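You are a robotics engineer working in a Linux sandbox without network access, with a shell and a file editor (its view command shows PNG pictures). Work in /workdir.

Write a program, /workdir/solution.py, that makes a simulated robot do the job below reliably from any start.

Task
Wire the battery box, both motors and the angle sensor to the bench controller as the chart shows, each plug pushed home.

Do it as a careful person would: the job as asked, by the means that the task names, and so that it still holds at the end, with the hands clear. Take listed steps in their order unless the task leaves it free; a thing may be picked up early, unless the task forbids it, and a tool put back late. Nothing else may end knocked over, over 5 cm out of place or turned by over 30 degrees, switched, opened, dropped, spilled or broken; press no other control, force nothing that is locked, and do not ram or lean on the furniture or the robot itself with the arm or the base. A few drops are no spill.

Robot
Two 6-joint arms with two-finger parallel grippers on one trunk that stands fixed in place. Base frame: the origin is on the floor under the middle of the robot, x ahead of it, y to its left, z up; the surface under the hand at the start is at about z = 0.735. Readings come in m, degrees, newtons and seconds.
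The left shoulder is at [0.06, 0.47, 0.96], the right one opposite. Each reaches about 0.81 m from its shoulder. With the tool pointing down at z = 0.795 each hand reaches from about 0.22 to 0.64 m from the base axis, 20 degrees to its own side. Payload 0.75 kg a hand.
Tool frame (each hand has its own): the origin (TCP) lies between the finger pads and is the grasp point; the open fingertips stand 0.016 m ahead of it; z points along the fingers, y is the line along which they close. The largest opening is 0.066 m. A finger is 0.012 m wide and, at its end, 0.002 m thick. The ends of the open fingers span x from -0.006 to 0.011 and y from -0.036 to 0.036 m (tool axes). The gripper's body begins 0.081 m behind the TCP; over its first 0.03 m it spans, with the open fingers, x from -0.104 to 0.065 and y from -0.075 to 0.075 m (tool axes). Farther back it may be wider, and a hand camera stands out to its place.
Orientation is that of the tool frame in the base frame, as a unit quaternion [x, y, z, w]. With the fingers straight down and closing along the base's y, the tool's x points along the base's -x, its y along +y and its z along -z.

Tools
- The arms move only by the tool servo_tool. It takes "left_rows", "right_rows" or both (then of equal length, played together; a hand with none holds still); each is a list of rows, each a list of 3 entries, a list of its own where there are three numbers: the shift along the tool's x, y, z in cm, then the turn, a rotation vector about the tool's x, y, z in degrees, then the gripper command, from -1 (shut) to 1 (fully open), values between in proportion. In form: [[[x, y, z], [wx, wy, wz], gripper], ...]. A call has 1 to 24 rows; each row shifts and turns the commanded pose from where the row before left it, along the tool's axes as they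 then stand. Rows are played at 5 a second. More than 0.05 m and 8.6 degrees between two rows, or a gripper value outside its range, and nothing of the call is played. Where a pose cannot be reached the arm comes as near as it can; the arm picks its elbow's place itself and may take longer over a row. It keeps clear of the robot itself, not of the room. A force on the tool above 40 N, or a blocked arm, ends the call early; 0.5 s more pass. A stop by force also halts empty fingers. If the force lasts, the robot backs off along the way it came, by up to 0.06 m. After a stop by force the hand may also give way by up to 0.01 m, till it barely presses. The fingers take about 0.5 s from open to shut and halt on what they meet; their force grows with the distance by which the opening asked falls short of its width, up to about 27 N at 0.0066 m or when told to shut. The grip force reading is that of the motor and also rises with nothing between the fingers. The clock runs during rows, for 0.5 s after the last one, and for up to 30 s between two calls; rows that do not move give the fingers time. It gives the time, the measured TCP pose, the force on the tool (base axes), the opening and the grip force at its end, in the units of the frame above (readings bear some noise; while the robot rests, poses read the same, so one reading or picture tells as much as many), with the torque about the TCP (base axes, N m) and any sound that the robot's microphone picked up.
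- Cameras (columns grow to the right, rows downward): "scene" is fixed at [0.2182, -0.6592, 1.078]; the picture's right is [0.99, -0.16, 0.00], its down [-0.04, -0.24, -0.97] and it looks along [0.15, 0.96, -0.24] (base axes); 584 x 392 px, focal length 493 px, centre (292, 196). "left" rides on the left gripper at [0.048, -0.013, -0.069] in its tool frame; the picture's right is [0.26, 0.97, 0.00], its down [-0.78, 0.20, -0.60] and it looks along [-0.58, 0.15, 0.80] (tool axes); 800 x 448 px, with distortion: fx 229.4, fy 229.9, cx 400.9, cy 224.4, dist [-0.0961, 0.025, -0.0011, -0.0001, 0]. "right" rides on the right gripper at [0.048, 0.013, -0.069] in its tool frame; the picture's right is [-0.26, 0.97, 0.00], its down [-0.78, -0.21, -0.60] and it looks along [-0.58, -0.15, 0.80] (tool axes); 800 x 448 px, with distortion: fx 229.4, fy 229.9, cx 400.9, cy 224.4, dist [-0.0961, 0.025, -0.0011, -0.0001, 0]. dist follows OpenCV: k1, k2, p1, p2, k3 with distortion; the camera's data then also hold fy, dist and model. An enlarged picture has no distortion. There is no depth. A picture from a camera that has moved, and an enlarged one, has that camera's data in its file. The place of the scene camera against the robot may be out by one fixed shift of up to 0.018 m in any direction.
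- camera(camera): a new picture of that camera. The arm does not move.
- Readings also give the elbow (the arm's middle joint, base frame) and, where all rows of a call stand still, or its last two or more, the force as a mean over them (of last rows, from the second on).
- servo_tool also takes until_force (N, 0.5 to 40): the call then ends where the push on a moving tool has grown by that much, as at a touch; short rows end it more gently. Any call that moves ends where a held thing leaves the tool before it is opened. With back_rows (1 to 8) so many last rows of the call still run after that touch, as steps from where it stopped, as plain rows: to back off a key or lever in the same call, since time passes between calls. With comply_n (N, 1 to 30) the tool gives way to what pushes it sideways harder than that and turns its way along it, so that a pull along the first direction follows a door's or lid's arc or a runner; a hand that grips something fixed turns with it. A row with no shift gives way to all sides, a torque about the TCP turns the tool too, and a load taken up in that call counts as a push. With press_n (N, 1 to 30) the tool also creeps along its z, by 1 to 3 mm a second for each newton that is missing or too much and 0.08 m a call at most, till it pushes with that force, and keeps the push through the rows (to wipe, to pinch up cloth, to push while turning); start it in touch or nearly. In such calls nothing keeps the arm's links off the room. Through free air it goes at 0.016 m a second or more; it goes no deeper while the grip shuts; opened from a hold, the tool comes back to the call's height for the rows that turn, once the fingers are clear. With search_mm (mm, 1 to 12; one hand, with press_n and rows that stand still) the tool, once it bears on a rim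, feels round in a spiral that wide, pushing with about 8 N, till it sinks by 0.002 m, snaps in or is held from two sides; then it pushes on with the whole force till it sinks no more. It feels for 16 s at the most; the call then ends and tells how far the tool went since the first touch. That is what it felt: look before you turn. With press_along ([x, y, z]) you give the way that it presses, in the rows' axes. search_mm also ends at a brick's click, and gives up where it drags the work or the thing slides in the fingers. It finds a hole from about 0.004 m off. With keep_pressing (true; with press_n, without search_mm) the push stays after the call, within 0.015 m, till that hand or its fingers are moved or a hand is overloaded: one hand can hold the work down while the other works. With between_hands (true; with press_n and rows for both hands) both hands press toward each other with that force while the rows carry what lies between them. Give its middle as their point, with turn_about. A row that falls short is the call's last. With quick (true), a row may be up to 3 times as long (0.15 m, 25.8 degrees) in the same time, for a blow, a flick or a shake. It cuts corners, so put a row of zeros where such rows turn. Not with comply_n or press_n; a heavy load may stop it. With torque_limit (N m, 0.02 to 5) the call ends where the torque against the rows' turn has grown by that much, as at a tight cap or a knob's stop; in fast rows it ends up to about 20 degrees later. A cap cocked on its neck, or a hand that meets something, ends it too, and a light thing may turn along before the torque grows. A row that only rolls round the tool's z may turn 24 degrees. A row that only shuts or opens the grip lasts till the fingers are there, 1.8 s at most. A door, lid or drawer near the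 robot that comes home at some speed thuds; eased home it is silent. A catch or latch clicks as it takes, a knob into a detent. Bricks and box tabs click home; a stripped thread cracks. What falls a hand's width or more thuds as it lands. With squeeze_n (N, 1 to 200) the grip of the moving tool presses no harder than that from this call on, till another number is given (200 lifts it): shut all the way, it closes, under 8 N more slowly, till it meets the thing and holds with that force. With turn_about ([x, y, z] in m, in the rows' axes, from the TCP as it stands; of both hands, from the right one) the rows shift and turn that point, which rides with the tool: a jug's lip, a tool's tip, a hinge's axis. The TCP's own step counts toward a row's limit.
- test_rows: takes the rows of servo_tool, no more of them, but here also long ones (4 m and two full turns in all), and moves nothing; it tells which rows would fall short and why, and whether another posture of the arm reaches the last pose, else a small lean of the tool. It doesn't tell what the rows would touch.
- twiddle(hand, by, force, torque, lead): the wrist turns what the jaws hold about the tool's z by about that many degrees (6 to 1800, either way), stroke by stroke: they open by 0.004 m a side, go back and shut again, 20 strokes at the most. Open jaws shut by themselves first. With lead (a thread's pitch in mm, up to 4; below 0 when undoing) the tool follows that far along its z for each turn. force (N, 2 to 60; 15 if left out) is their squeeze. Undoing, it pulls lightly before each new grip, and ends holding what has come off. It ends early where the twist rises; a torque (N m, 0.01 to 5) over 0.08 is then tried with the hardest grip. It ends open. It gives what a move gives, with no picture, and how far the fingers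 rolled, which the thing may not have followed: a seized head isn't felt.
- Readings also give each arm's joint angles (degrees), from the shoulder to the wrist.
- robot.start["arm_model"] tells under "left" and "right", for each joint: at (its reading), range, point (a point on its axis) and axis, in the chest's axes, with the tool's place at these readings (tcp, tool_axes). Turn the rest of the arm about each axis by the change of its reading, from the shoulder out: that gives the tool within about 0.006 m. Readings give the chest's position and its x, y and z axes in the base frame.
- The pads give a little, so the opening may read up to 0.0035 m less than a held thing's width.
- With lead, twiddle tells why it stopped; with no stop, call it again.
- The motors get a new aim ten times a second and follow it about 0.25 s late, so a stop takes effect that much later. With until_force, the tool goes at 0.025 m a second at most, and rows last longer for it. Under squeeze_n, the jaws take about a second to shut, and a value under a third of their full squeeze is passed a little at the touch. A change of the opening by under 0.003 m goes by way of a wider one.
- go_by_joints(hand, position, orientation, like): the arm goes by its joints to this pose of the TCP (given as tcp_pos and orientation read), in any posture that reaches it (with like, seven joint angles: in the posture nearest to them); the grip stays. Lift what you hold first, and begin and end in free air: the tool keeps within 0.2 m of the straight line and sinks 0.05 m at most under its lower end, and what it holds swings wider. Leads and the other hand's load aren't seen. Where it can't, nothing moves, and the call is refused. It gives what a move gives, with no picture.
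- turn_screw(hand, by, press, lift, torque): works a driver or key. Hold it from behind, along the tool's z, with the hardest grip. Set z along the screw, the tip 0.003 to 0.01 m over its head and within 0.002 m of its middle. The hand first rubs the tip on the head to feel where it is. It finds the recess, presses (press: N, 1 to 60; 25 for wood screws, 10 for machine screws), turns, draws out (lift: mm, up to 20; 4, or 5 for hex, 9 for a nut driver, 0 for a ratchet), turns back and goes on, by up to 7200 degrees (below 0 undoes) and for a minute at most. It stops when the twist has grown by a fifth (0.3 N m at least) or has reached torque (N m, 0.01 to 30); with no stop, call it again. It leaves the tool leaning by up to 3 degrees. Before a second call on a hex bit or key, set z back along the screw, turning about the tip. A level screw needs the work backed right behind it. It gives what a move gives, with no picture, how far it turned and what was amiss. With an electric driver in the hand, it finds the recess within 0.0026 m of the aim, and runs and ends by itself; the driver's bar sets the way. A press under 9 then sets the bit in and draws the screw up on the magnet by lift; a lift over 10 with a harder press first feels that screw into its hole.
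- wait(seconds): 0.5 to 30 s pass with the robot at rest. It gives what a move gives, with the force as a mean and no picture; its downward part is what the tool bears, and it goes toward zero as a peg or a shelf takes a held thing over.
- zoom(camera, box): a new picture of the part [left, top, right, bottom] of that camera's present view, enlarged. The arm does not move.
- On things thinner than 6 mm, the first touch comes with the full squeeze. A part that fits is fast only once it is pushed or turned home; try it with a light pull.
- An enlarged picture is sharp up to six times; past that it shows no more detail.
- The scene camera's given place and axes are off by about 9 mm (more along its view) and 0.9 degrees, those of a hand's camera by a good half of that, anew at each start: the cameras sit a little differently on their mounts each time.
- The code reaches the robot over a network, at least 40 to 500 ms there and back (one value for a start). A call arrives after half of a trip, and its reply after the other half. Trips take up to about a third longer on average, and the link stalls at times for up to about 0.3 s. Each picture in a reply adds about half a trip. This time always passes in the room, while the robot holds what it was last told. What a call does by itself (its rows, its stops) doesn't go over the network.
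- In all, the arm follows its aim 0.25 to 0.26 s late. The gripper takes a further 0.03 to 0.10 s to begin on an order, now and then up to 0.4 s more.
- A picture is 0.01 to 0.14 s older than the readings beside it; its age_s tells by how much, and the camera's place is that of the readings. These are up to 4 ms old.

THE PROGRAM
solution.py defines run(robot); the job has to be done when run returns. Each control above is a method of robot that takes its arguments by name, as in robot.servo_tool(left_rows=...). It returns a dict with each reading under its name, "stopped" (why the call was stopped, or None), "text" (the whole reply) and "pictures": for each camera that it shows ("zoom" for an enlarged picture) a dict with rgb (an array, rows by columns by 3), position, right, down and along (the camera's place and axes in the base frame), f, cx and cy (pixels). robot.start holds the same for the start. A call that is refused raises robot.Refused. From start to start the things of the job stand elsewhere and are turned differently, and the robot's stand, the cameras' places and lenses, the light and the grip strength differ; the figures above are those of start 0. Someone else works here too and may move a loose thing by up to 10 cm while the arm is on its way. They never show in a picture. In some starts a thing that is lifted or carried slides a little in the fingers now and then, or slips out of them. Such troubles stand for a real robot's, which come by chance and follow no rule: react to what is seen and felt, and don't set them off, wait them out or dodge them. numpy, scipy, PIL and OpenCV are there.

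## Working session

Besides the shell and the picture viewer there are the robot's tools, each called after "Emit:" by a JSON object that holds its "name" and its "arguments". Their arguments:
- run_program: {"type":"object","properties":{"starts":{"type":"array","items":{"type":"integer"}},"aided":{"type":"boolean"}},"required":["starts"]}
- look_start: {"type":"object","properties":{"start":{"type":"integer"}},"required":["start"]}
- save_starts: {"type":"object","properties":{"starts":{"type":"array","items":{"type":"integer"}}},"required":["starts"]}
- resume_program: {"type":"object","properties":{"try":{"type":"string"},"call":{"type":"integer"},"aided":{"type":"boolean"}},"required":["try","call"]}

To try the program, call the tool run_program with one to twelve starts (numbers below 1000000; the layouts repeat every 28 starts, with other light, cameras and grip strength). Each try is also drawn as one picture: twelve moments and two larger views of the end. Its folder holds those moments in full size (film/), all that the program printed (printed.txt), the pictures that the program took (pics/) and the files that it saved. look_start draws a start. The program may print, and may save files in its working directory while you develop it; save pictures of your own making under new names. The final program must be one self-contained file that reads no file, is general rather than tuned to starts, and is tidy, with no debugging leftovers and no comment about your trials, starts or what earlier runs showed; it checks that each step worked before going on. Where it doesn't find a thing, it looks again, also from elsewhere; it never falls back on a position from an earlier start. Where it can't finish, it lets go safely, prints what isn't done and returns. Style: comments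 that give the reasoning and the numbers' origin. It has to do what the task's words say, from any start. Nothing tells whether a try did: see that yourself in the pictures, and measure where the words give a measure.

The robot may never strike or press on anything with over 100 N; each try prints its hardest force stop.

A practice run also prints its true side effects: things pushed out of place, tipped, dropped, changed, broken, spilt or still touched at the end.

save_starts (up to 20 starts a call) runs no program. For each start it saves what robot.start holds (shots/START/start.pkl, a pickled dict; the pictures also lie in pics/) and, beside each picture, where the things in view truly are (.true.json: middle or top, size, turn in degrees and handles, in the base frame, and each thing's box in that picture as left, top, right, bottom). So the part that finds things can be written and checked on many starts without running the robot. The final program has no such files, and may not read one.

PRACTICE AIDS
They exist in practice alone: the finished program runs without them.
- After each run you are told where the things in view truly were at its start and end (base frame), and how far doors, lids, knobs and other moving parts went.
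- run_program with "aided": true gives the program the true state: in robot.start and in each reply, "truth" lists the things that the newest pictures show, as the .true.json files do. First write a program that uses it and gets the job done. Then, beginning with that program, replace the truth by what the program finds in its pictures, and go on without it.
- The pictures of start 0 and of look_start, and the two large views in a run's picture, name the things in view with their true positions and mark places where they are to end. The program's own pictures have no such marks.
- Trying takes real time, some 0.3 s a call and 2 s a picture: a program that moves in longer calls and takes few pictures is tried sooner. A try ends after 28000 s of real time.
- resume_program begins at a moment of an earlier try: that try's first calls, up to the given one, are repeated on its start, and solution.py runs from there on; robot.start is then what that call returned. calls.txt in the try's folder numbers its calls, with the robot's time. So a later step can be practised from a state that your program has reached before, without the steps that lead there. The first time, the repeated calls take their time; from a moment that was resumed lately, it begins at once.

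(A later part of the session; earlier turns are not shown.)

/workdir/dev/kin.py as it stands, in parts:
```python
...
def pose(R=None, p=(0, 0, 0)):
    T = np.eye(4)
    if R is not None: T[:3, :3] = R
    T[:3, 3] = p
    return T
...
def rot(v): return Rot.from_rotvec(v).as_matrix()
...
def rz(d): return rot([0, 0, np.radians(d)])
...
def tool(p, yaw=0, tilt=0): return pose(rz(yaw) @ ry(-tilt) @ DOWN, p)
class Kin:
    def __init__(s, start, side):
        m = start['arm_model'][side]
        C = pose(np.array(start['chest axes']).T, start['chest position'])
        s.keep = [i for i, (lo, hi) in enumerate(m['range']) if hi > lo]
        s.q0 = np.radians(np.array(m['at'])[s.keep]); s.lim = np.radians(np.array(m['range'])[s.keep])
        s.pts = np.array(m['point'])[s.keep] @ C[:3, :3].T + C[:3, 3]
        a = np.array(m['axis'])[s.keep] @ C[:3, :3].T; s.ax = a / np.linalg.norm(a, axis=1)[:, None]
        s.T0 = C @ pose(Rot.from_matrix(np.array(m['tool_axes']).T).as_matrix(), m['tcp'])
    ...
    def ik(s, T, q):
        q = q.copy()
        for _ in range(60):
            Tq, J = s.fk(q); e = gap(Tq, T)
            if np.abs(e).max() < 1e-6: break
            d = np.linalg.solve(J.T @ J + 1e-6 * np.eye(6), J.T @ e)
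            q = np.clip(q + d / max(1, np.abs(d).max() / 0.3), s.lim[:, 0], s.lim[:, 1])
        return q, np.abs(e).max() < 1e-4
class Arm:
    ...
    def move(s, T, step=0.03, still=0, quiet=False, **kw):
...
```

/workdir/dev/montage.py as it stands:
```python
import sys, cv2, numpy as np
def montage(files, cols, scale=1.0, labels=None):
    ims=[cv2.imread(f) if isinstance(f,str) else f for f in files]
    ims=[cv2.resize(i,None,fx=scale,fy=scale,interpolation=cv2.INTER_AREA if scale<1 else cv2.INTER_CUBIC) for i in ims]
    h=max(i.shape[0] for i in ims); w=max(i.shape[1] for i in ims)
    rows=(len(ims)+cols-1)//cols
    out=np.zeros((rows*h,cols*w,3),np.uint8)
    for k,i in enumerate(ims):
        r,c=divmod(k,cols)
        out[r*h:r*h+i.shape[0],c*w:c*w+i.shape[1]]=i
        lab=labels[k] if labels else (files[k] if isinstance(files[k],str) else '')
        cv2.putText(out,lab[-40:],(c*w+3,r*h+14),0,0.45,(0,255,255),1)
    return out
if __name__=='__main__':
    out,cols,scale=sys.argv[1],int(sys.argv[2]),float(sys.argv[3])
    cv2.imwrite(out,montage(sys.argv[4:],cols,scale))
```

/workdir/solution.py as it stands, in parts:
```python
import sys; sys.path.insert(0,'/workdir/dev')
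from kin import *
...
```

View /workdir/view/m.png

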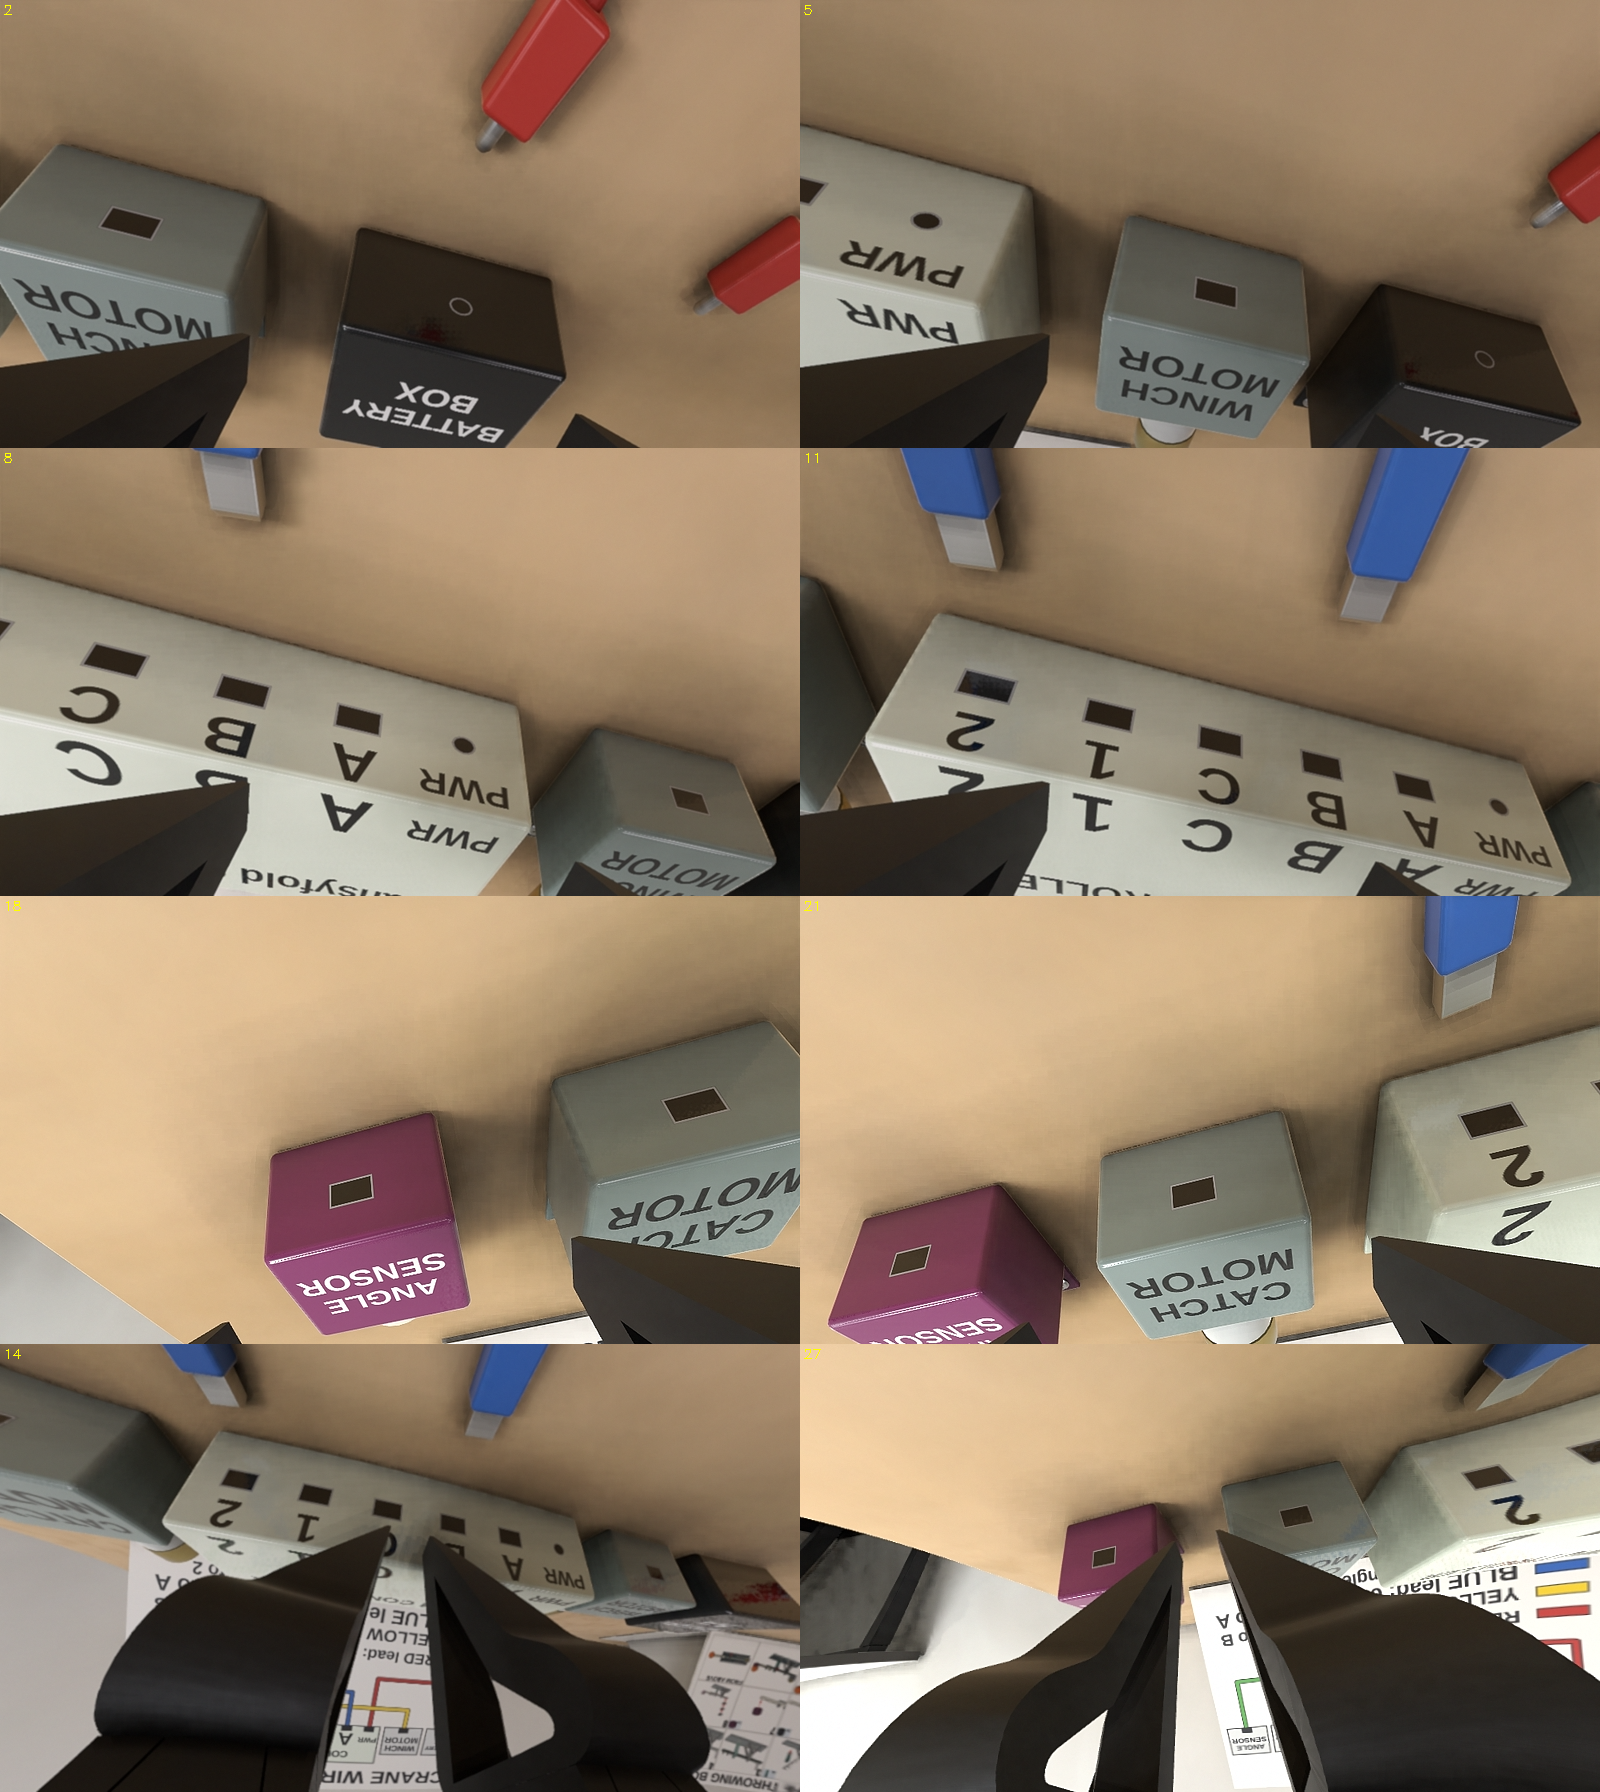

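```bash
cd /workdir; cat > dev/ba0.py <<'EOF'
import sys; sys.path.insert(0,'/workdir/dev')
from kin import *
from scipy.optimize import least_squares
P=pickle.load(open('/workdir/runs/005_start0/log.pkl','rb'))['pics']
obs={2:((0,0),{'bat':dict(br=(358,228),bl=(552,279),tr=(343,327),tl=(566,378),s=(461,306)),'win':dict(br=(60,143),bl=(268,199),tl=(228,298),s=(132,223),c0=(111,206),c1=(163,219),c2=(153,241),c3=(100,228))}),
5:((800,0),{'win':dict(br=(1128,214),bl=(1303,259),tr=(1102,320),tl=(1310,365),kr=(1096,408),kl=(1262,438),s=(1216,293)),'con':dict(s0=(926,220),bl=(1032,186),tl=(977,310)),'bat':dict(br=(1382,284),bl=(1543,325),tr=(1402,385),tl=(1580,425),s=(1484,359))}),
8:((0,448),{'con':dict(s3=(115,660),s2=(243,691),s1=(358,720),s0=(464,745),bl=(518,706),tl=(530,828)),'win':dict(s=(689,800))}),
11:((800,448),{'con':dict(s5=(987,686),s4=(1109,716),s3=(1220,742),s2=(1321,765),s1=(1414,787),s0=(1499,807),br=(937,613),bl=(1523,762),tr=(866,738),tl=(1570,880))}),
18:((0,896),{'sen':dict(br=(271,1155),bl=(436,1111),tr=(266,1266),tl=(455,1219),kr=(322,1336),kl=(470,1304),s=(351,1191)),'cat':dict(s=(696,1105),br=(553,1078),bl=(770,1020),tr=(592,1184))}),
21:((800,896),{'sen':dict(s=(910,1260),br=(864,1218),bl=(1003,1183)),'cat':dict(s=(1193,1192),br=(1102,1156),bl=(1282,1110),tr=(1098,1268),tl=(1311,1220),kr=(1148,1340),kl=(1312,1309)),'con':dict(s5=(1492,1120),br=(1380,1082))})}
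names=['bat','win','con','cat','sen']
def unpack(x):
    return x[:15].reshape(5,3), x[15:30].reshape(5,3), x[30:34], x[34:46].reshape(2,6), x[46:].reshape(-1,6)
def res(x):
    pl,dim,(zs,pitch,a,b),arm,pic=unpack(x); out=[]
    for k,(i,(off,o)) in enumerate(obs.items()):
        p=P[i]; c=arm[int(p['side']=='right')]+pic[k]
        R=rot(c[3:])@np.c_[p['right'],p['down'],p['along']]; t=p['position']+c[:3]
        for n,pts in o.items():
            j=names.index(n); W,D,H=dim[j]
            for key,uv in pts.items():
                X={'br':(0,-W/2,0),'bl':(0,W/2,0),'tr':(0,-W/2,H),'tl':(0,W/2,H),'kr':(D,-W/2,H),'kl':(D,W/2,H),'s':(0,0,zs),'c0':(0,-a/2,zs-b/2),'c1':(0,a/2,zs-b/2),'c2':(0,a/2,zs+b/2),'c3':(0,-a/2,zs+b/2)}.get(key)
                if X is None: X=(0,(2.5-int(key[1]))*pitch,zs)
                Xw=rz(np.degrees(pl[j,2]))@X+[pl[j,0],pl[j,1],0.735]; Xc=R.T@(Xw-t)
                out+=list((Xc[:2]/Xc[2]*p['f']+[p['cx'],p['cy']]-np.array(uv)+off)/(1 if key[0] in 'sc' else 3))
    return np.r_[out,(arm/([.007]*3+[.06]*3)).ravel(),(pic/([.001]*3+[.01]*3)).ravel(),(dim.ravel()-.05)/1]
x0=np.r_[np.array([[.53,.35,0],[.53,.27,0],[.52,.1,0],[.52,-.05,0],[.52,-.13,0]]).ravel(),np.full(15,.05),.02,.03,.012,.008,np.zeros(12+36)]
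r=least_squares(res,x0,x_scale=0.01); pl,dim,s,arm,pic=unpack(r.x)
print(np.sqrt(np.mean(r.fun**2))); print(pl*[1,1,57.3]); print(dim*1000,s*1000); print(arm*([1000]*3+[57.3]*3)); print(pic*([1000]*3+[57.3]*3))
EOF
python3 dev/ba0.py
```

```text
0.5413904051326636
[[ 0.4806  0.3857 -0.2793]
 [ 0.4796  0.2843  0.3953]
 [ 0.4772  0.112  -0.8906]
 [ 0.4761 -0.0585 -0.1522]
 [ 0.4758 -0.158   0.4358]]
[[ 73.11    50.      48.4429]
 [ 64.0053  45.8689  49.4064]
 [215.4802  50.      55.607 ]
 [ 62.6469  45.6003  48.3588]
 [ 58.1254  44.1953  49.1761]] [27.9436 34.5251 14.325   9.9704]
[[-0.8253  1.8395 -7.1333  2.4229  0.8549  0.1701]
 [ 0.8253 -1.8395 -9.2956 -1.3527  0.2438 -0.1525]]
[[-0.3894  0.037   0.037  -0.3496  0.5241 -0.0073]
 [ 0.3084  0.1801 -0.5203  0.0385 -0.0915  0.2441]
 [ 0.3939  0.2952 -0.0459  0.2185 -0.2929 -0.0383]
 [-0.3297 -0.4748  0.3837  0.1599 -0.1159 -0.1937]
 [-0.1878  0.3018 -0.0124 -0.0173  0.0447  0.1034]
 [ 0.2047 -0.3393 -0.1773 -0.0203 -0.038  -0.1076]]
```

```bash
cd /workdir; cat > solution.py <<'EOF'
import sys; sys.path.insert(0,'/workdir/dev')
from kin import *
def proj(p,X):
    c=np.c_[p['right'],p['down'],p['along']].T@(np.array(X)-p['position']); x=c[:2]/c[2]
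    if 'dist' in p: r2=x@x; x=x*(1+p['dist'][0]*r2+p['dist'][1]*r2**2+p['dist'][4]*r2**3)
    return x*p['f']+[p['cx'],p['cy']]
def run(robot):
    t0=time.time()
    L = Arm(robot,'left'); R = Arm(robot,'right')
    pics=[]
    def shot(a, box=None, cam=None):
        cam=cam or a.side
        r = robot.zoom(camera=cam, box=[int(b) for b in box]) if box is not None else robot.camera(camera=cam)
        pics.append(dict(list(r['pictures'].values())[0], T=a.T, side=cam, q=a.q, width=a.width)); return pics[-1]
    def box(p,X,mag):
        u,v=proj(p,X); h,w=p['rgb'].shape[:2]; u=np.clip(u,w/2/mag,w-w/2/mag); v=np.clip(v,h/2/mag,h-h/2/mag)
        return [u-w/2/mag,v-h/2/mag,u+w/2/mag,v+h/2/mag]
    for a,sg in ((L,1),(R,-1)):
        shot(a,[280,130,520,265])
        a.move(tool([0.30,0.42*sg,1.0]),quiet=True)
    sc=robot.start['pictures']['scene']
    plugs=[t for t in robot.start['truth'] if 'plug' in t['name']]
    ym=np.mean([t['centre'][1] for t in plugs])
    shot(L,box(sc,[0.45,ym,0.75],1.5),'scene')
    for dy in (-0.22,0,0.22): shot(L,box(sc,[0.48,ym+dy,0.75],3.5),'scene')
    for a,col in ((L,'red'),(R,'green')):
        t=[t for t in plugs if col in t['name']][0]; c=np.array(t['centre']); yaw=t['yaw']+90
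        for dyaw,tilt in ((0,0),(0,25),(70,20),(-70,20)):
            T=tool(c+[0,0,0.045],yaw+dyaw,tilt); T[:3,3]-=rz(yaw+dyaw)@[0.02+tilt*0.0012,0,0]
            if not a.kin.ik(T,a.q)[1]: continue
            a.move(T,still=2,quiet=True); p=shot(a); shot(a,box(p,c,4))
        a.move(tool([0.30,0.42*np.sign(c[1]),1.0]),quiet=True)
    shot(L,[0,0,800,448])
    print(time.time()-t0,len(pics))
    pickle.dump(dict(pics=pics,start=robot.start),open('log.pkl','wb'))
EOF
```

```text
(no output)
```

Emit:
{"name": "run_program", "arguments": {"starts": [3,18], "aided": true}}

```text
start 3: the program ran to its end; ended at 37 s after 35 calls; force stops 0; side effects: none; picture: runs/006_start3/film.png
truly, at the start (base frame, m): red lead middle [0.323, 0.175, 0.738]; red plug middle [0.407, 0.252, 0.742], turned -76.0 degrees; red plug middle [0.436, 0.151, 0.742], turned -75.0 degrees; yellow lead middle [0.241, -0.024, 0.738]; yellow plug middle [0.321, 0.061, 0.742], turned -70.0 degrees; yellow plug middle [0.357, -0.037, 0.742], turned -70.0 degrees; blue lead middle [0.248, 0.152, 0.739]; blue plug middle [0.36, 0.106, 0.742], turned -92.0 degrees; blue plug middle [0.344, 0.203, 0.742], turned -92.0 degrees; green lead middle [0.285, -0.198, 0.738]; green plug middle [0.402, -0.198, 0.742], turned -64.0 degrees; green plug middle [0.356, -0.105, 0.742], turned -64.0 degrees; fork post middle [0.354, 0.555, 0.8], turned -90.0 degrees; wiring chart middle [0.707, 0.01, 0.868], turned -90.0 degrees
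truly, at the end (base frame, m): red lead middle [0.323, 0.175, 0.738]; red plug middle [0.407, 0.252, 0.742], turned -76.0 degrees; red plug middle [0.436, 0.151, 0.742], turned -75.0 degrees; yellow lead middle [0.241, -0.024, 0.738]; yellow plug middle [0.321, 0.061, 0.742], turned -70.0 degrees; yellow plug middle [0.357, -0.037, 0.742], turned -70.0 degrees; blue lead middle [0.248, 0.152, 0.739]; blue plug middle [0.36, 0.106, 0.742], turned -92.0 degrees; blue plug middle [0.344, 0.203, 0.742], turned -92.0 degrees; green lead middle [0.285, -0.198, 0.738]; green plug middle [0.402, -0.198, 0.742], turned -64.0 degrees; green plug middle [0.356, -0.105, 0.742], turned -64.0 degrees; fork post middle [0.354, 0.555, 0.8], turned -90.0 degrees; throwing ball middle [0.354, 0.627, 0.769], turned 90.0 degrees; boom extension middle [0.266, 0.637, 0.744], turned -92.0 degrees; ball cup middle [0.359, 0.72, 0.747], turned 90.0 degrees
33.219810485839844 23

start 18: the program ran to its end; ended at 43 s after 35 calls; force stops 0; side effects: none; picture: runs/006_start18/film.png
truly, at the start (base frame, m): red lead middle [0.292, 0.243, 0.738]; red plug middle [0.349, 0.342, 0.742], turned -57.0 degrees; red plug middle [0.406, 0.255, 0.742], turned -57.0 degrees; yellow lead middle [0.265, 0.083, 0.738]; yellow plug middle [0.386, 0.085, 0.742], turned -110.0 degrees; yellow plug middle [0.337, 0.001, 0.742], turned -112.0 degrees; blue lead middle [0.268, 0.085, 0.739]; blue plug middle [0.386, 0.039, 0.742], turned -89.0 degrees; blue plug middle [0.356, 0.15, 0.742], turned -86.0 degrees; green lead middle [0.258, -0.241, 0.738]; green plug middle [0.353, -0.309, 0.742], turned -99.0 degrees; green plug middle [0.369, -0.206, 0.742], turned -99.0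 degrees
truly, at the end (base frame, m): red lead middle [0.292, 0.243, 0.738]; red plug middle [0.349, 0.342, 0.742], turned -57.0 degrees; red plug middle [0.406, 0.255, 0.742], turned -57.0 degrees; yellow lead middle [0.265, 0.083, 0.738]; yellow plug middle [0.386, 0.085, 0.742], turned -110.0 degrees; yellow plug middle [0.337, 0.001, 0.742], turned -112.0 degrees; blue lead middle [0.268, 0.085, 0.739]; blue plug middle [0.386, 0.039, 0.742], turned -89.0 degrees; blue plug middle [0.356, 0.15, 0.742], turned -86.0 degrees; green lead middle [0.258, -0.241, 0.738]; green plug middle [0.353, -0.309, 0.742], turned -99.0 degrees; green plug middle [0.369, -0.206, 0.742], turned -99.0 degrees; fork post middle [0.354, 0.505, 0.8], turned -90.0 degrees; throwing ball middle [0.354, 0.577, 0.769], turned 90.0 degrees; boom extension middle [0.266, 0.587, 0.744], turned -92.0 degrees; ball cup middle [0.359, 0.67, 0.747], turned 90.0 degrees
35.984607458114624 23
```

```bash
cd /workdir; ls runs
```

```text
002_start1
004_start0
005_start0
006_start18
006_start3
```

```bash
cd /workdir; python3 - <<'EOF'
import sys; sys.path.insert(0,'dev')
from montage import montage; import pickle, cv2
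A=pickle.load(open('runs/006_start3/log.pkl','rb'))['pics']; B=pickle.load(open('runs/006_start18/log.pkl','rb'))['pics']
print(A[-1]['f'],A[-1]['cx'],A[-1]['cy'])
cv2.imwrite('view/m.png',montage([p['rgb'][:,:,::-1].copy() for p in A[3:6]+B[3:6]],3,labels=['A3','A4','A5','B3','B4','B5']))
idx=[0,1,9,11,17,19]
cv2.imwrite('view/m2.png',montage([A[i]['rgb'][:,:,::-1].copy() for i in idx],2,labels=[str(i) for i in idx]))
EOF
```

```text
212.4 400.4 223.4
```

View /workdir/view/m.png

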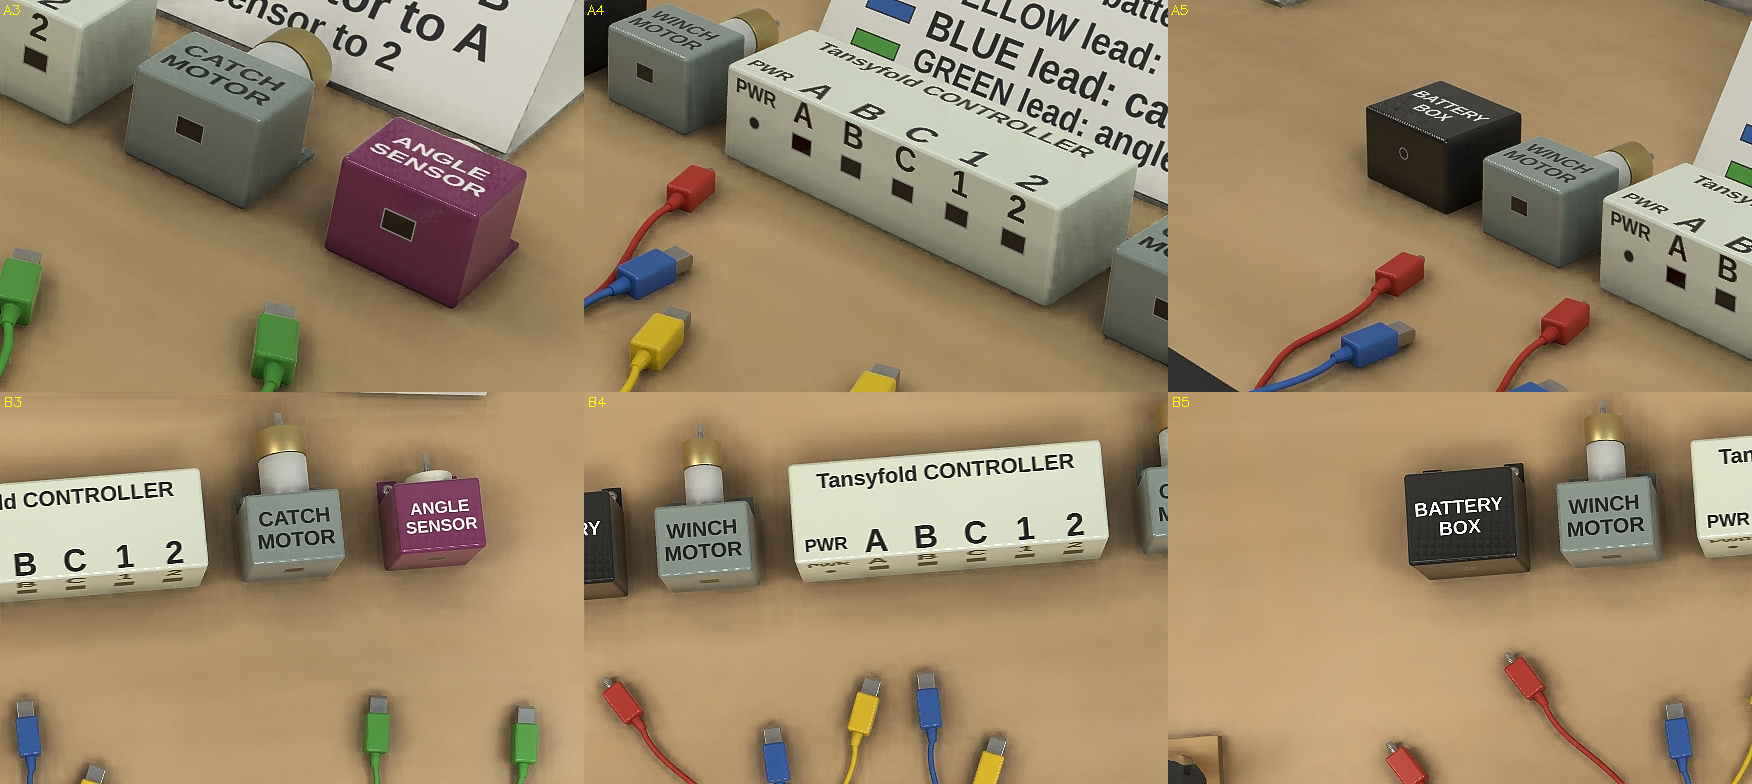

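View /workdir/view/m2.png

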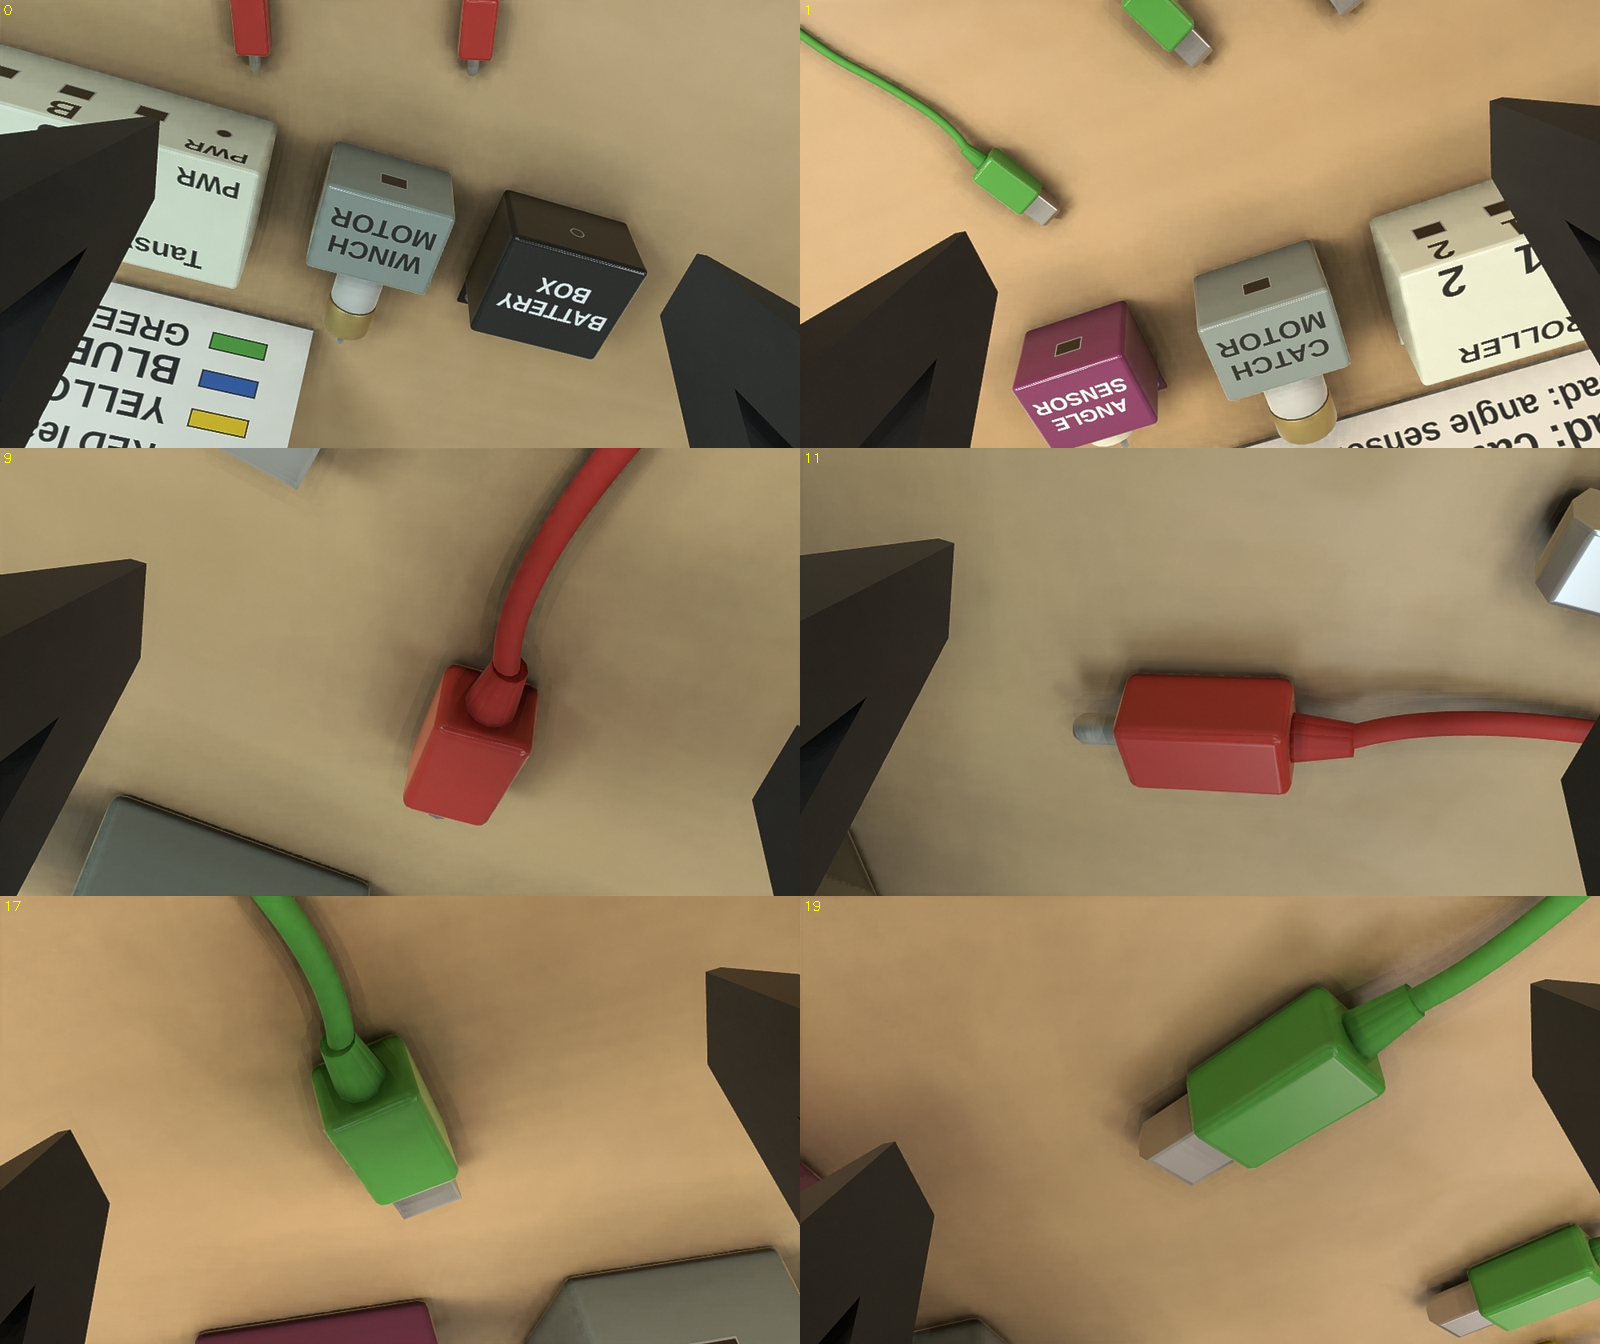

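```bash
cd /workdir; cat > dev/cal.py <<'EOF'
# offline calibration: bundle adjustment of parametric edge models over many pictures
import sys; sys.path.insert(0,'/workdir/dev')
from kin import *
import cv2
from scipy.optimize import least_squares
from scipy.ndimage import gaussian_filter1d
def box_edges(lo, hi, r, eye):
    lo, hi = np.array(lo, float), np.array(hi, float); out=[]
    for k in range(3):
        i, j = (k+1)%3, (k+2)%3
        for si in (-1,1):
            for sj in (-1,1):
                fi, fj = (hi if si>0 else lo)[i], (hi if sj>0 else lo)[j]
                vi, vj = (eye[i]-fi)*si>0, (eye[j]-fj)*sj>0
                c=np.array([fi-si*r, fj-sj*r]); v=eye[[i,j]]-c; d=np.hypot(*v); v=v/d
                if vi!=vj:
                    w=np.array([-v[1],v[0]]); w*=np.sign(w@[si,sj]); n=v*r/d+w*np.sqrt(1-(r/d)**2)
                else: n=np.array([si,sj])/2**.5
                a=np.zeros(3); a[[i,j]]=c+r*n; b=a.copy(); m=max(1.5*r,0.001); a[k]=lo[k]+m; b[k]=hi[k]-m
                N=np.zeros(3); N[[i,j]]=n
                out.append((a,b,N,'sil' if vi!=vj else 'crease' if vi else None,(k,si,sj)))
    return out
def cone_edges(x0,x1,r0,r1,eye):
    d=np.hypot(*eye[1:]); v=eye[1:]/d; s=(r1-r0)/(x1-x0); c=np.clip((r0+s*(eye[0]-x0))/d,-.99,.99); out=[]
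    for sg in (-1,1):
        n=v*c+sg*np.array([-v[1],v[0]])*np.sqrt(1-c*c)
        out.append((np.r_[x0,r0*n],np.r_[x1,r1*n],np.r_[0,n],'sil',None))
    return out
def rect_edges(y,z,a,b):
    c=np.array([0,y,z]); Y=np.array([0,1.,0]); Z=np.array([0,0,1.]); out=[]
    for s in (-1,1):
        out.append((c+s*a/2*Y-(b/2-.0008)*Z,c+s*a/2*Y+(b/2-.0008)*Z,s*Y,'hole',None)); out.append((c+s*b/2*Z-(a/2-.0008)*Y,c+s*b/2*Z+(a/2-.0008)*Y,s*Z,'hole',None))
    return out
def ring_edges(y,z,r):
    out=[]
    for t in np.arange(12)*np.pi/6:
        n=np.array([0,np.cos(t),np.sin(t)]); tt=np.array([0,-n[2],n[1]])*0.0002; c=np.array([0,y,z])+r*n
        out.append((c-tt,c+tt,n,'hole',None))
    return out
class View:
    def __init__(s,p):
        s.p=p; s.rgb=p['rgb']; s.img=cv2.GaussianBlur(p['rgb'].astype(np.float32),(0,0),0.8)
        s.T=pose(Rot.from_matrix(np.c_[p['right'],p['down'],p['along']]).as_matrix(),p['position'])
    def proj(s,X):
        p=s.p; x=X[...,:2]/X[...,2:]
        if 'dist' in p:
            k1,k2,p1,p2,k3=p['dist']; r2=(x**2).sum(-1,keepdims=True); a,b=x[...,:1],x[...,1:]
            x=x*(1+k1*r2+k2*r2**2+k3*r2**3)+np.concatenate([2*p1*a*b+p2*(r2+2*a*a),p1*(r2+2*b*b)+2*p2*a*b],-1)
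        return x*[p['f'],p.get('fy',p['f'])]+[p['cx']-.5,p['cy']-.5]
def app(T,X): return X@T[:3,:3].T+T[:3,3]
def samples(edges,m=8):
    t=((np.arange(m)+.5)/m)[None,:,None]
    A=np.array([e[0] for e in edges])[:,None]; B=np.array([e[1] for e in edges])[:,None]
    X=(A+(B-A)*t).reshape(-1,3); D=np.repeat((B-A)[:,0],m,0); N=np.repeat([e[2] for e in edges],m,0)
    return X,D/np.linalg.norm(D,axis=1)[:,None],N,np.repeat([str(e[3]) for e in edges],m)
def measure(v,T,S,reach):
    X,D,N,K=S; Xc=app(T,X); uv=v.proj(Xc); t=v.proj(app(T,X+1e-4*D))-uv; n=np.c_[t[:,1],-t[:,0]]; n/=np.linalg.norm(n,axis=1)[:,None]+1e-12
    n*=np.where(((v.proj(app(T,X+1e-5*N))-uv)*n).sum(1)<0,-1,1)[:,None]
    d=np.arange(-reach-1,reach+1.01,0.25); P=(uv[:,None]+n[:,None]*d[None,:,None]).astype(np.float32)
    prof=cv2.remap(v.img,P[...,0],P[...,1],cv2.INTER_CUBIC,borderMode=cv2.BORDER_REPLICATE)
    g=gaussian_filter1d(prof,2,axis=1,order=1)*4
    s=np.where((K=='hole')[:,None],np.maximum(g.mean(2),0),np.sqrt((g**2).mean(2)))
    k=(s*np.exp(-0.5*(d/reach)**2)).argmax(1); h,w=v.rgb.shape[:2]
    ok=(K!='None')&(Xc[:,2]>0.02)&(uv[:,0]>4)&(uv[:,0]<w-5)&(uv[:,1]>4)&(uv[:,1]<h-5)&(s[np.arange(len(k)),k]>1.5)&(np.abs(d[k])<reach)&(np.abs(Xc[:,:2]/Xc[:,2:]).max(1)<1.9)
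    return ok,uv+n*d[k][:,None],n
def draw(v,T,edges,im=None,sc=1):
    im=cv2.resize(v.rgb[:,:,::-1],None,fx=sc,fy=sc,interpolation=cv2.INTER_CUBIC) if im is None else im
    X,D,N,K=samples(edges); Xc=app(T,X)
    for u,k,z in zip(v.proj(Xc),K,Xc[:,2]):
        if k!='None' and z>0.02 and np.abs(u).max()<5000: cv2.circle(im,tuple(np.round(((u+.5)*sc-.5)*16).astype(int)),16,{'sil':(255,255,0),'crease':(255,0,255),'hole':(0,0,255)}[k],-1,cv2.LINE_AA,4)
    return im
def bump(T,x): return pose(rot(x[3:])@T[:3,:3],T[:3,3]+x[:3])
EOF
cat > dev/cal_row.py <<'EOF'
from cal import *
from montage import montage
from scipy.sparse import lil_matrix
G=dict(Wc=216,Hc=55,Dc=60,Wm=66,Hm=50,Dm=46,Ws=62,Hs=50,Ds=46,Wb=76,Hb=50,Db=56,yb=273,yw=171,yc=-171,ys=-270,zs=27,zc=27,pitch=34,y0=0,a=13.5,b=9.5,rr=3.2,r=2.5)
keys=list(G)
def row(g,eye,creases=False):
    g=dict(zip(keys,np.array(g)/1000)); E=[]
    for y,s in ((0,'c'),(g['yb'],'b'),(g['yw'],'m'),(g['yc'],'m'),(g['ys'],'s')):
        E+=box_edges([0,y-g['W'+s]/2,0],[g['D'+s],y+g['W'+s]/2,g['H'+s]],g['r'],eye)
    E=[(a,b,n,(None if (t[0]==0 and t[1:]!=(1,1) and t[1:]!=(-1,1)) or (t[0]==2 and t[1]==1) else k),t) for a,b,n,k,t in E]
    for y in (g['yw'],g['yc'],g['ys']): E+=rect_edges(y,g['zs'],g['a'],g['b'])
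    for k in range(1,6): E+=rect_edges(g['y0']+(2.5-k)*g['pitch'],g['zc'],g['a'],g['b'])
    E+=ring_edges(g['yb'],g['zs'],g['rr'])+ring_edges(g['y0']+2.5*g['pitch'],g['zc'],g['rr'])
    return E
if __name__=='__main__':
    A=pickle.load(open('/workdir/runs/006_start3/log.pkl','rb'))['pics']; B=pickle.load(open('/workdir/runs/006_start18/log.pkl','rb'))['pics']
    # row pose from hand-picked points
    def ray(p,uv): return np.c_[p['right'],p['down'],p['along']]@[(uv[0]-p['cx'])/p['f'],(uv[1]-p['cy'])/p['f'],1]
    def hit(p,uv,z): r=ray(p,uv); return p['position']+r*(z-p['position'][2])/r[2]
    print(hit(A[4],(724-584,157),.735),hit(A[4],(1045-584,305),.735))
    print([hit(B[4],(u-584,v-392),z) for u,v,z in ((800,580,.735),(1106,556,.735),(789,464,.79),(1101,440,.79),(795,560,.79),(1109,536,.79),(661,592,.735),(759,585,.735))])
    print([hit(B[4],(u-584,v-392),.745) for u,v in ((625,699),(864,712),(929,707))])
    print([hit(B[3],(u,v-392),.745) for u,v in ((29,735),(377,731),(524,741))])
EOF
cd dev; python3 cal_row.py
```

```text
[0.4748 0.1574 0.735 ] [ 0.4783 -0.0516  0.735 ]
[array([0.4941, 0.0989, 0.735 ]), array([ 0.4929, -0.117 ,  0.735 ]), array([0.5599, 0.0964, 0.79  ]), array([ 0.5585, -0.1135,  0.79  ]), array([0.494 , 0.0974, 0.79  ]), array([ 0.4924, -0.1124,  0.79  ]), array([0.4939, 0.1968, 0.735 ]), array([0.493 , 0.1279, 0.735 ])]
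[array([0.4184, 0.2249, 0.745 ]), array([0.3953, 0.0614, 0.745 ]), array([0.3949, 0.0164, 0.745 ])]
[array([0.395 , 0.0159, 0.745 ]), array([ 0.3773, -0.2232,  0.745 ]), array([ 0.3617, -0.3233,  0.745 ])]
```

```bash
cd /workdir/dev; cat > cal_all.py <<'EOF'
from cal import *
from montage import montage
G=dict(Wc=210,Hc=54,Dc=66,Wm=64,Hm=48,Dm=46,Ws=60,Hs=48,Ds=46,Wb=74,Hb=48,Db=60,yb=268,yw=168,yc=-168,ys=-266,zs=26,zc=26,pitch=34,y0=0,a=13.5,b=9.5,rr=3.2,r=2.5,
  L=28,W=16,H=14,pr=1.5,xf=13.5)
keys=list(G)
def row(g,eye):
    E=[]
    for y,s in ((0,'c'),(g['yb'],'b'),(g['yw'],'m'),(g['yc'],'m'),(g['ys'],'s')):
        E+=box_edges([0,y-g['W'+s]/2,0],[g['D'+s],y+g['W'+s]/2,g['H'+s]],g['r'],eye)
    E=[(a,b,n,(None if (t[0]==0 and t[2]<0) or (t[0]==2 and t[1]>0) or (t[0]==1 and t[1:]==(-1,1)) else k),t) for a,b,n,k,t in E]
    for y in (g['yw'],g['yc'],g['ys']): E+=rect_edges(y,g['zs'],g['a'],g['b'])
    for k in range(1,6): E+=rect_edges(g['y0']+(2.5-k)*g['pitch'],g['zc'],g['a'],g['b'])
    return E+ring_edges(g['yb'],g['zs'],g['rr'])+ring_edges(g['y0']+2.5*g['pitch'],g['zc'],g['rr'])
def plug(g,eye,red):
    f=g['xf']+(0.0015 if red else 0)
    return [(a,b,n,k if k=='sil' else None,t) for a,b,n,k,t in box_edges([f-g['L'],-g['W']/2,-g['H']/2],[f,g['W']/2,g['H']/2],g['pr'],eye)]
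runs={3:pickle.load(open('/workdir/runs/006_start3/log.pkl','rb')),18:pickle.load(open('/workdir/runs/006_start18/log.pkl','rb'))}
def unpack(x): return dict(zip(keys,x[:len(keys)])), x[len(keys):].reshape(2,9)
def items(x):
    g,c=unpack(x)
    for k,(s,d) in enumerate(runs.items()):
        for v in views[s]:
            C=inv(bump(v.T,c[k,:6]))
            T=C@pose(rot([0,0,c[k,8]]),[c[k,6],c[k,7],0.735]); yield v,T,row(g,inv(T)[:3,3])
            for t in d['start']['truth']:
                if 'plug' in t['name']:
                    T=C@pose(rz(t['yaw']+90),t['centre']); yield v,T,plug(g,inv(T)[:3,3],'red' in t['name'])
views={s:[View(p) for p in d['pics'][3:6]] for s,d in runs.items()}
def ray(p,uv): return np.c_[p['right'],p['down'],p['along']]@[(uv[0]-p['cx'])/p['f'],(uv[1]-p['cy'])/p['f'],1]
def hit(p,uv,z): r=ray(p,uv); return p['position']+r*(z-p['position'][2])/r[2]
A=runs[3]['pics']; o3=np.mean([np.array([0.436,0.151,.742])-hit(A[4],(691-584,189),.742),np.array([0.36,0.106,.742])-hit(A[4],(648-584,274),.742)],0); print(o3)
x=np.r_[np.array(list(G.values()))/1000,o3[0],o3[1],0,0,0,0,.4765+o3[0],.053+o3[1],0.0167, -.009,.022,0,0,0,0,.4935-.009,-.008+.022,-0.007]
x0=x.copy(); sig=np.r_[np.full(len(keys),.005),np.tile([.01]*3+[.015]*3+[1,1,1],2)]
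if __name__=='__main__':
  for reach in (8,6,4,3,2):
    M=[measure(v,T,samples(E),reach) for v,T,E in items(x)]
    def res(x):
        return np.concatenate([((v.proj(app(T,samples(E)[0]))-uv)*n).sum(1)[ok]*(0.5 if len(E)<20 else 1) for (v,T,E),(ok,uv,n) in zip(items(x),M)]+[(x-x0)/sig*0.5])
    r=least_squares(res,x,x_scale=0.001,loss='cauchy',f_scale=reach/4,max_nfev=6); x=r.x
    print(reach,np.median(np.abs(r.fun)),{k:round(float(v)*1000,1) for k,v in unpack(x)[0].items()})
  print(unpack(x)[1]); ims={}
  for v,T,E in items(x): ims[id(v)]=draw(v,T,E,ims.get(id(v)))
  cv2.imwrite('/workdir/view/m.png',montage(list(ims.values()),3))
EOF
time python3 cal_all.py
```

```text
[0.0098 0.0161 0.    ]
8 0.9963327084956038 {'Wc': 211.6, 'Hc': 53.5, 'Dc': 68.1, 'Wm': 63.4, 'Hm': 47.5, 'Dm': 47.6, 'Ws': 59.2, 'Hs': 47.6, 'Ds': 48.2, 'Wb': 72.3, 'Hb': 48.9, 'Db': 61.3, 'yb': 265.5, 'yw': 167.5, 'yc': -167.1, 'ys': -266.0, 'zs': 27.0, 'zc': 27.6, 'pitch': 33.7, 'y0': 1.0, 'a': 12.4, 'b': 9.0, 'rr': 3.1, 'r': 1.8, 'L': 26.7, 'W': 15.5, 'H': 13.8, 'pr': 1.8, 'xf': 13.1}
6 0.5466780791465885 {'Wc': 211.7, 'Hc': 54.0, 'Dc': 69.2, 'Wm': 63.6, 'Hm': 47.9, 'Dm': 49.0, 'Ws': 59.0, 'Hs': 46.9, 'Ds': 49.4, 'Wb': 71.4, 'Hb': 48.7, 'Db': 62.9, 'yb': 265.9, 'yw': 167.5, 'yc': -167.4, 'ys': -266.2, 'zs': 28.2, 'zc': 28.2, 'pitch': 33.9, 'y0': 0.7, 'a': 13.0, 'b': 8.9, 'rr': 3.3, 'r': 2.1, 'L': 26.4, 'W': 15.3, 'H': 13.8, 'pr': 1.6, 'xf': 12.7}
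4 0.42553682027646816 {'Wc': 211.7, 'Hc': 54.0, 'Dc': 69.2, 'Wm': 63.7, 'Hm': 47.9, 'Dm': 49.0, 'Ws': 59.0, 'Hs': 46.9, 'Ds': 49.4, 'Wb': 71.3, 'Hb': 48.7, 'Db': 62.9, 'yb': 266.0, 'yw': 167.5, 'yc': -167.4, 'ys': -266.2, 'zs': 28.2, 'zc': 28.2, 'pitch': 33.7, 'y0': 0.6, 'a': 13.0, 'b': 8.9, 'rr': 3.3, 'r': 2.1, 'L': 26.4, 'W': 15.3, 'H': 13.8, 'pr': 1.6, 'xf': 12.7}
3 0.278065715291231 {'Wc': 212.7, 'Hc': 55.1, 'Dc': 69.9, 'Wm': 64.6, 'Hm': 49.2, 'Dm': 49.6, 'Ws': 59.9, 'Hs': 48.8, 'Ds': 49.8, 'Wb': 71.8, 'Hb': 49.5, 'Db': 64.0, 'yb': 267.1, 'yw': 167.9, 'yc': -167.9, 'ys': -267.0, 'zs': 29.2, 'zc': 29.2, 'pitch': 33.5, 'y0': 0.0, 'a': 13.2, 'b': 8.9, 'rr': 3.3, 'r': 3.5, 'L': 25.8, 'W': 15.9, 'H': 13.7, 'pr': 1.5, 'xf': 12.0}
2 0.18396160346269985 {'Wc': 213.2, 'Hc': 55.4, 'Dc': 70.1, 'Wm': 64.9, 'Hm': 49.4, 'Dm': 49.8, 'Ws': 59.7, 'Hs': 48.9, 'Ds': 49.8, 'Wb': 72.5, 'Hb': 49.5, 'Db': 64.4, 'yb': 267.9, 'yw': 168.4, 'yc': -168.0, 'ys': -267.1, 'zs': 29.4, 'zc': 29.4, 'pitch': 33.6, 'y0': 0.1, 'a': 13.2, 'b': 8.9, 'rr': 3.3, 'r': 3.7, 'L': 25.5, 'W': 15.6, 'H': 13.1, 'pr': 0.7, 'xf': 12.1}
[[ 0.0073  0.0178  0.0074 -0.0059  0.0032 -0.0025  0.4839  0.0668  0.0023]
 [-0.005   0.013   0.0145  0.0092  0.0066  0.0046  0.4824  0.0152 -0.0008]]
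real	0m33.073s
user	0m34.011s
sys	0m0.184s
```

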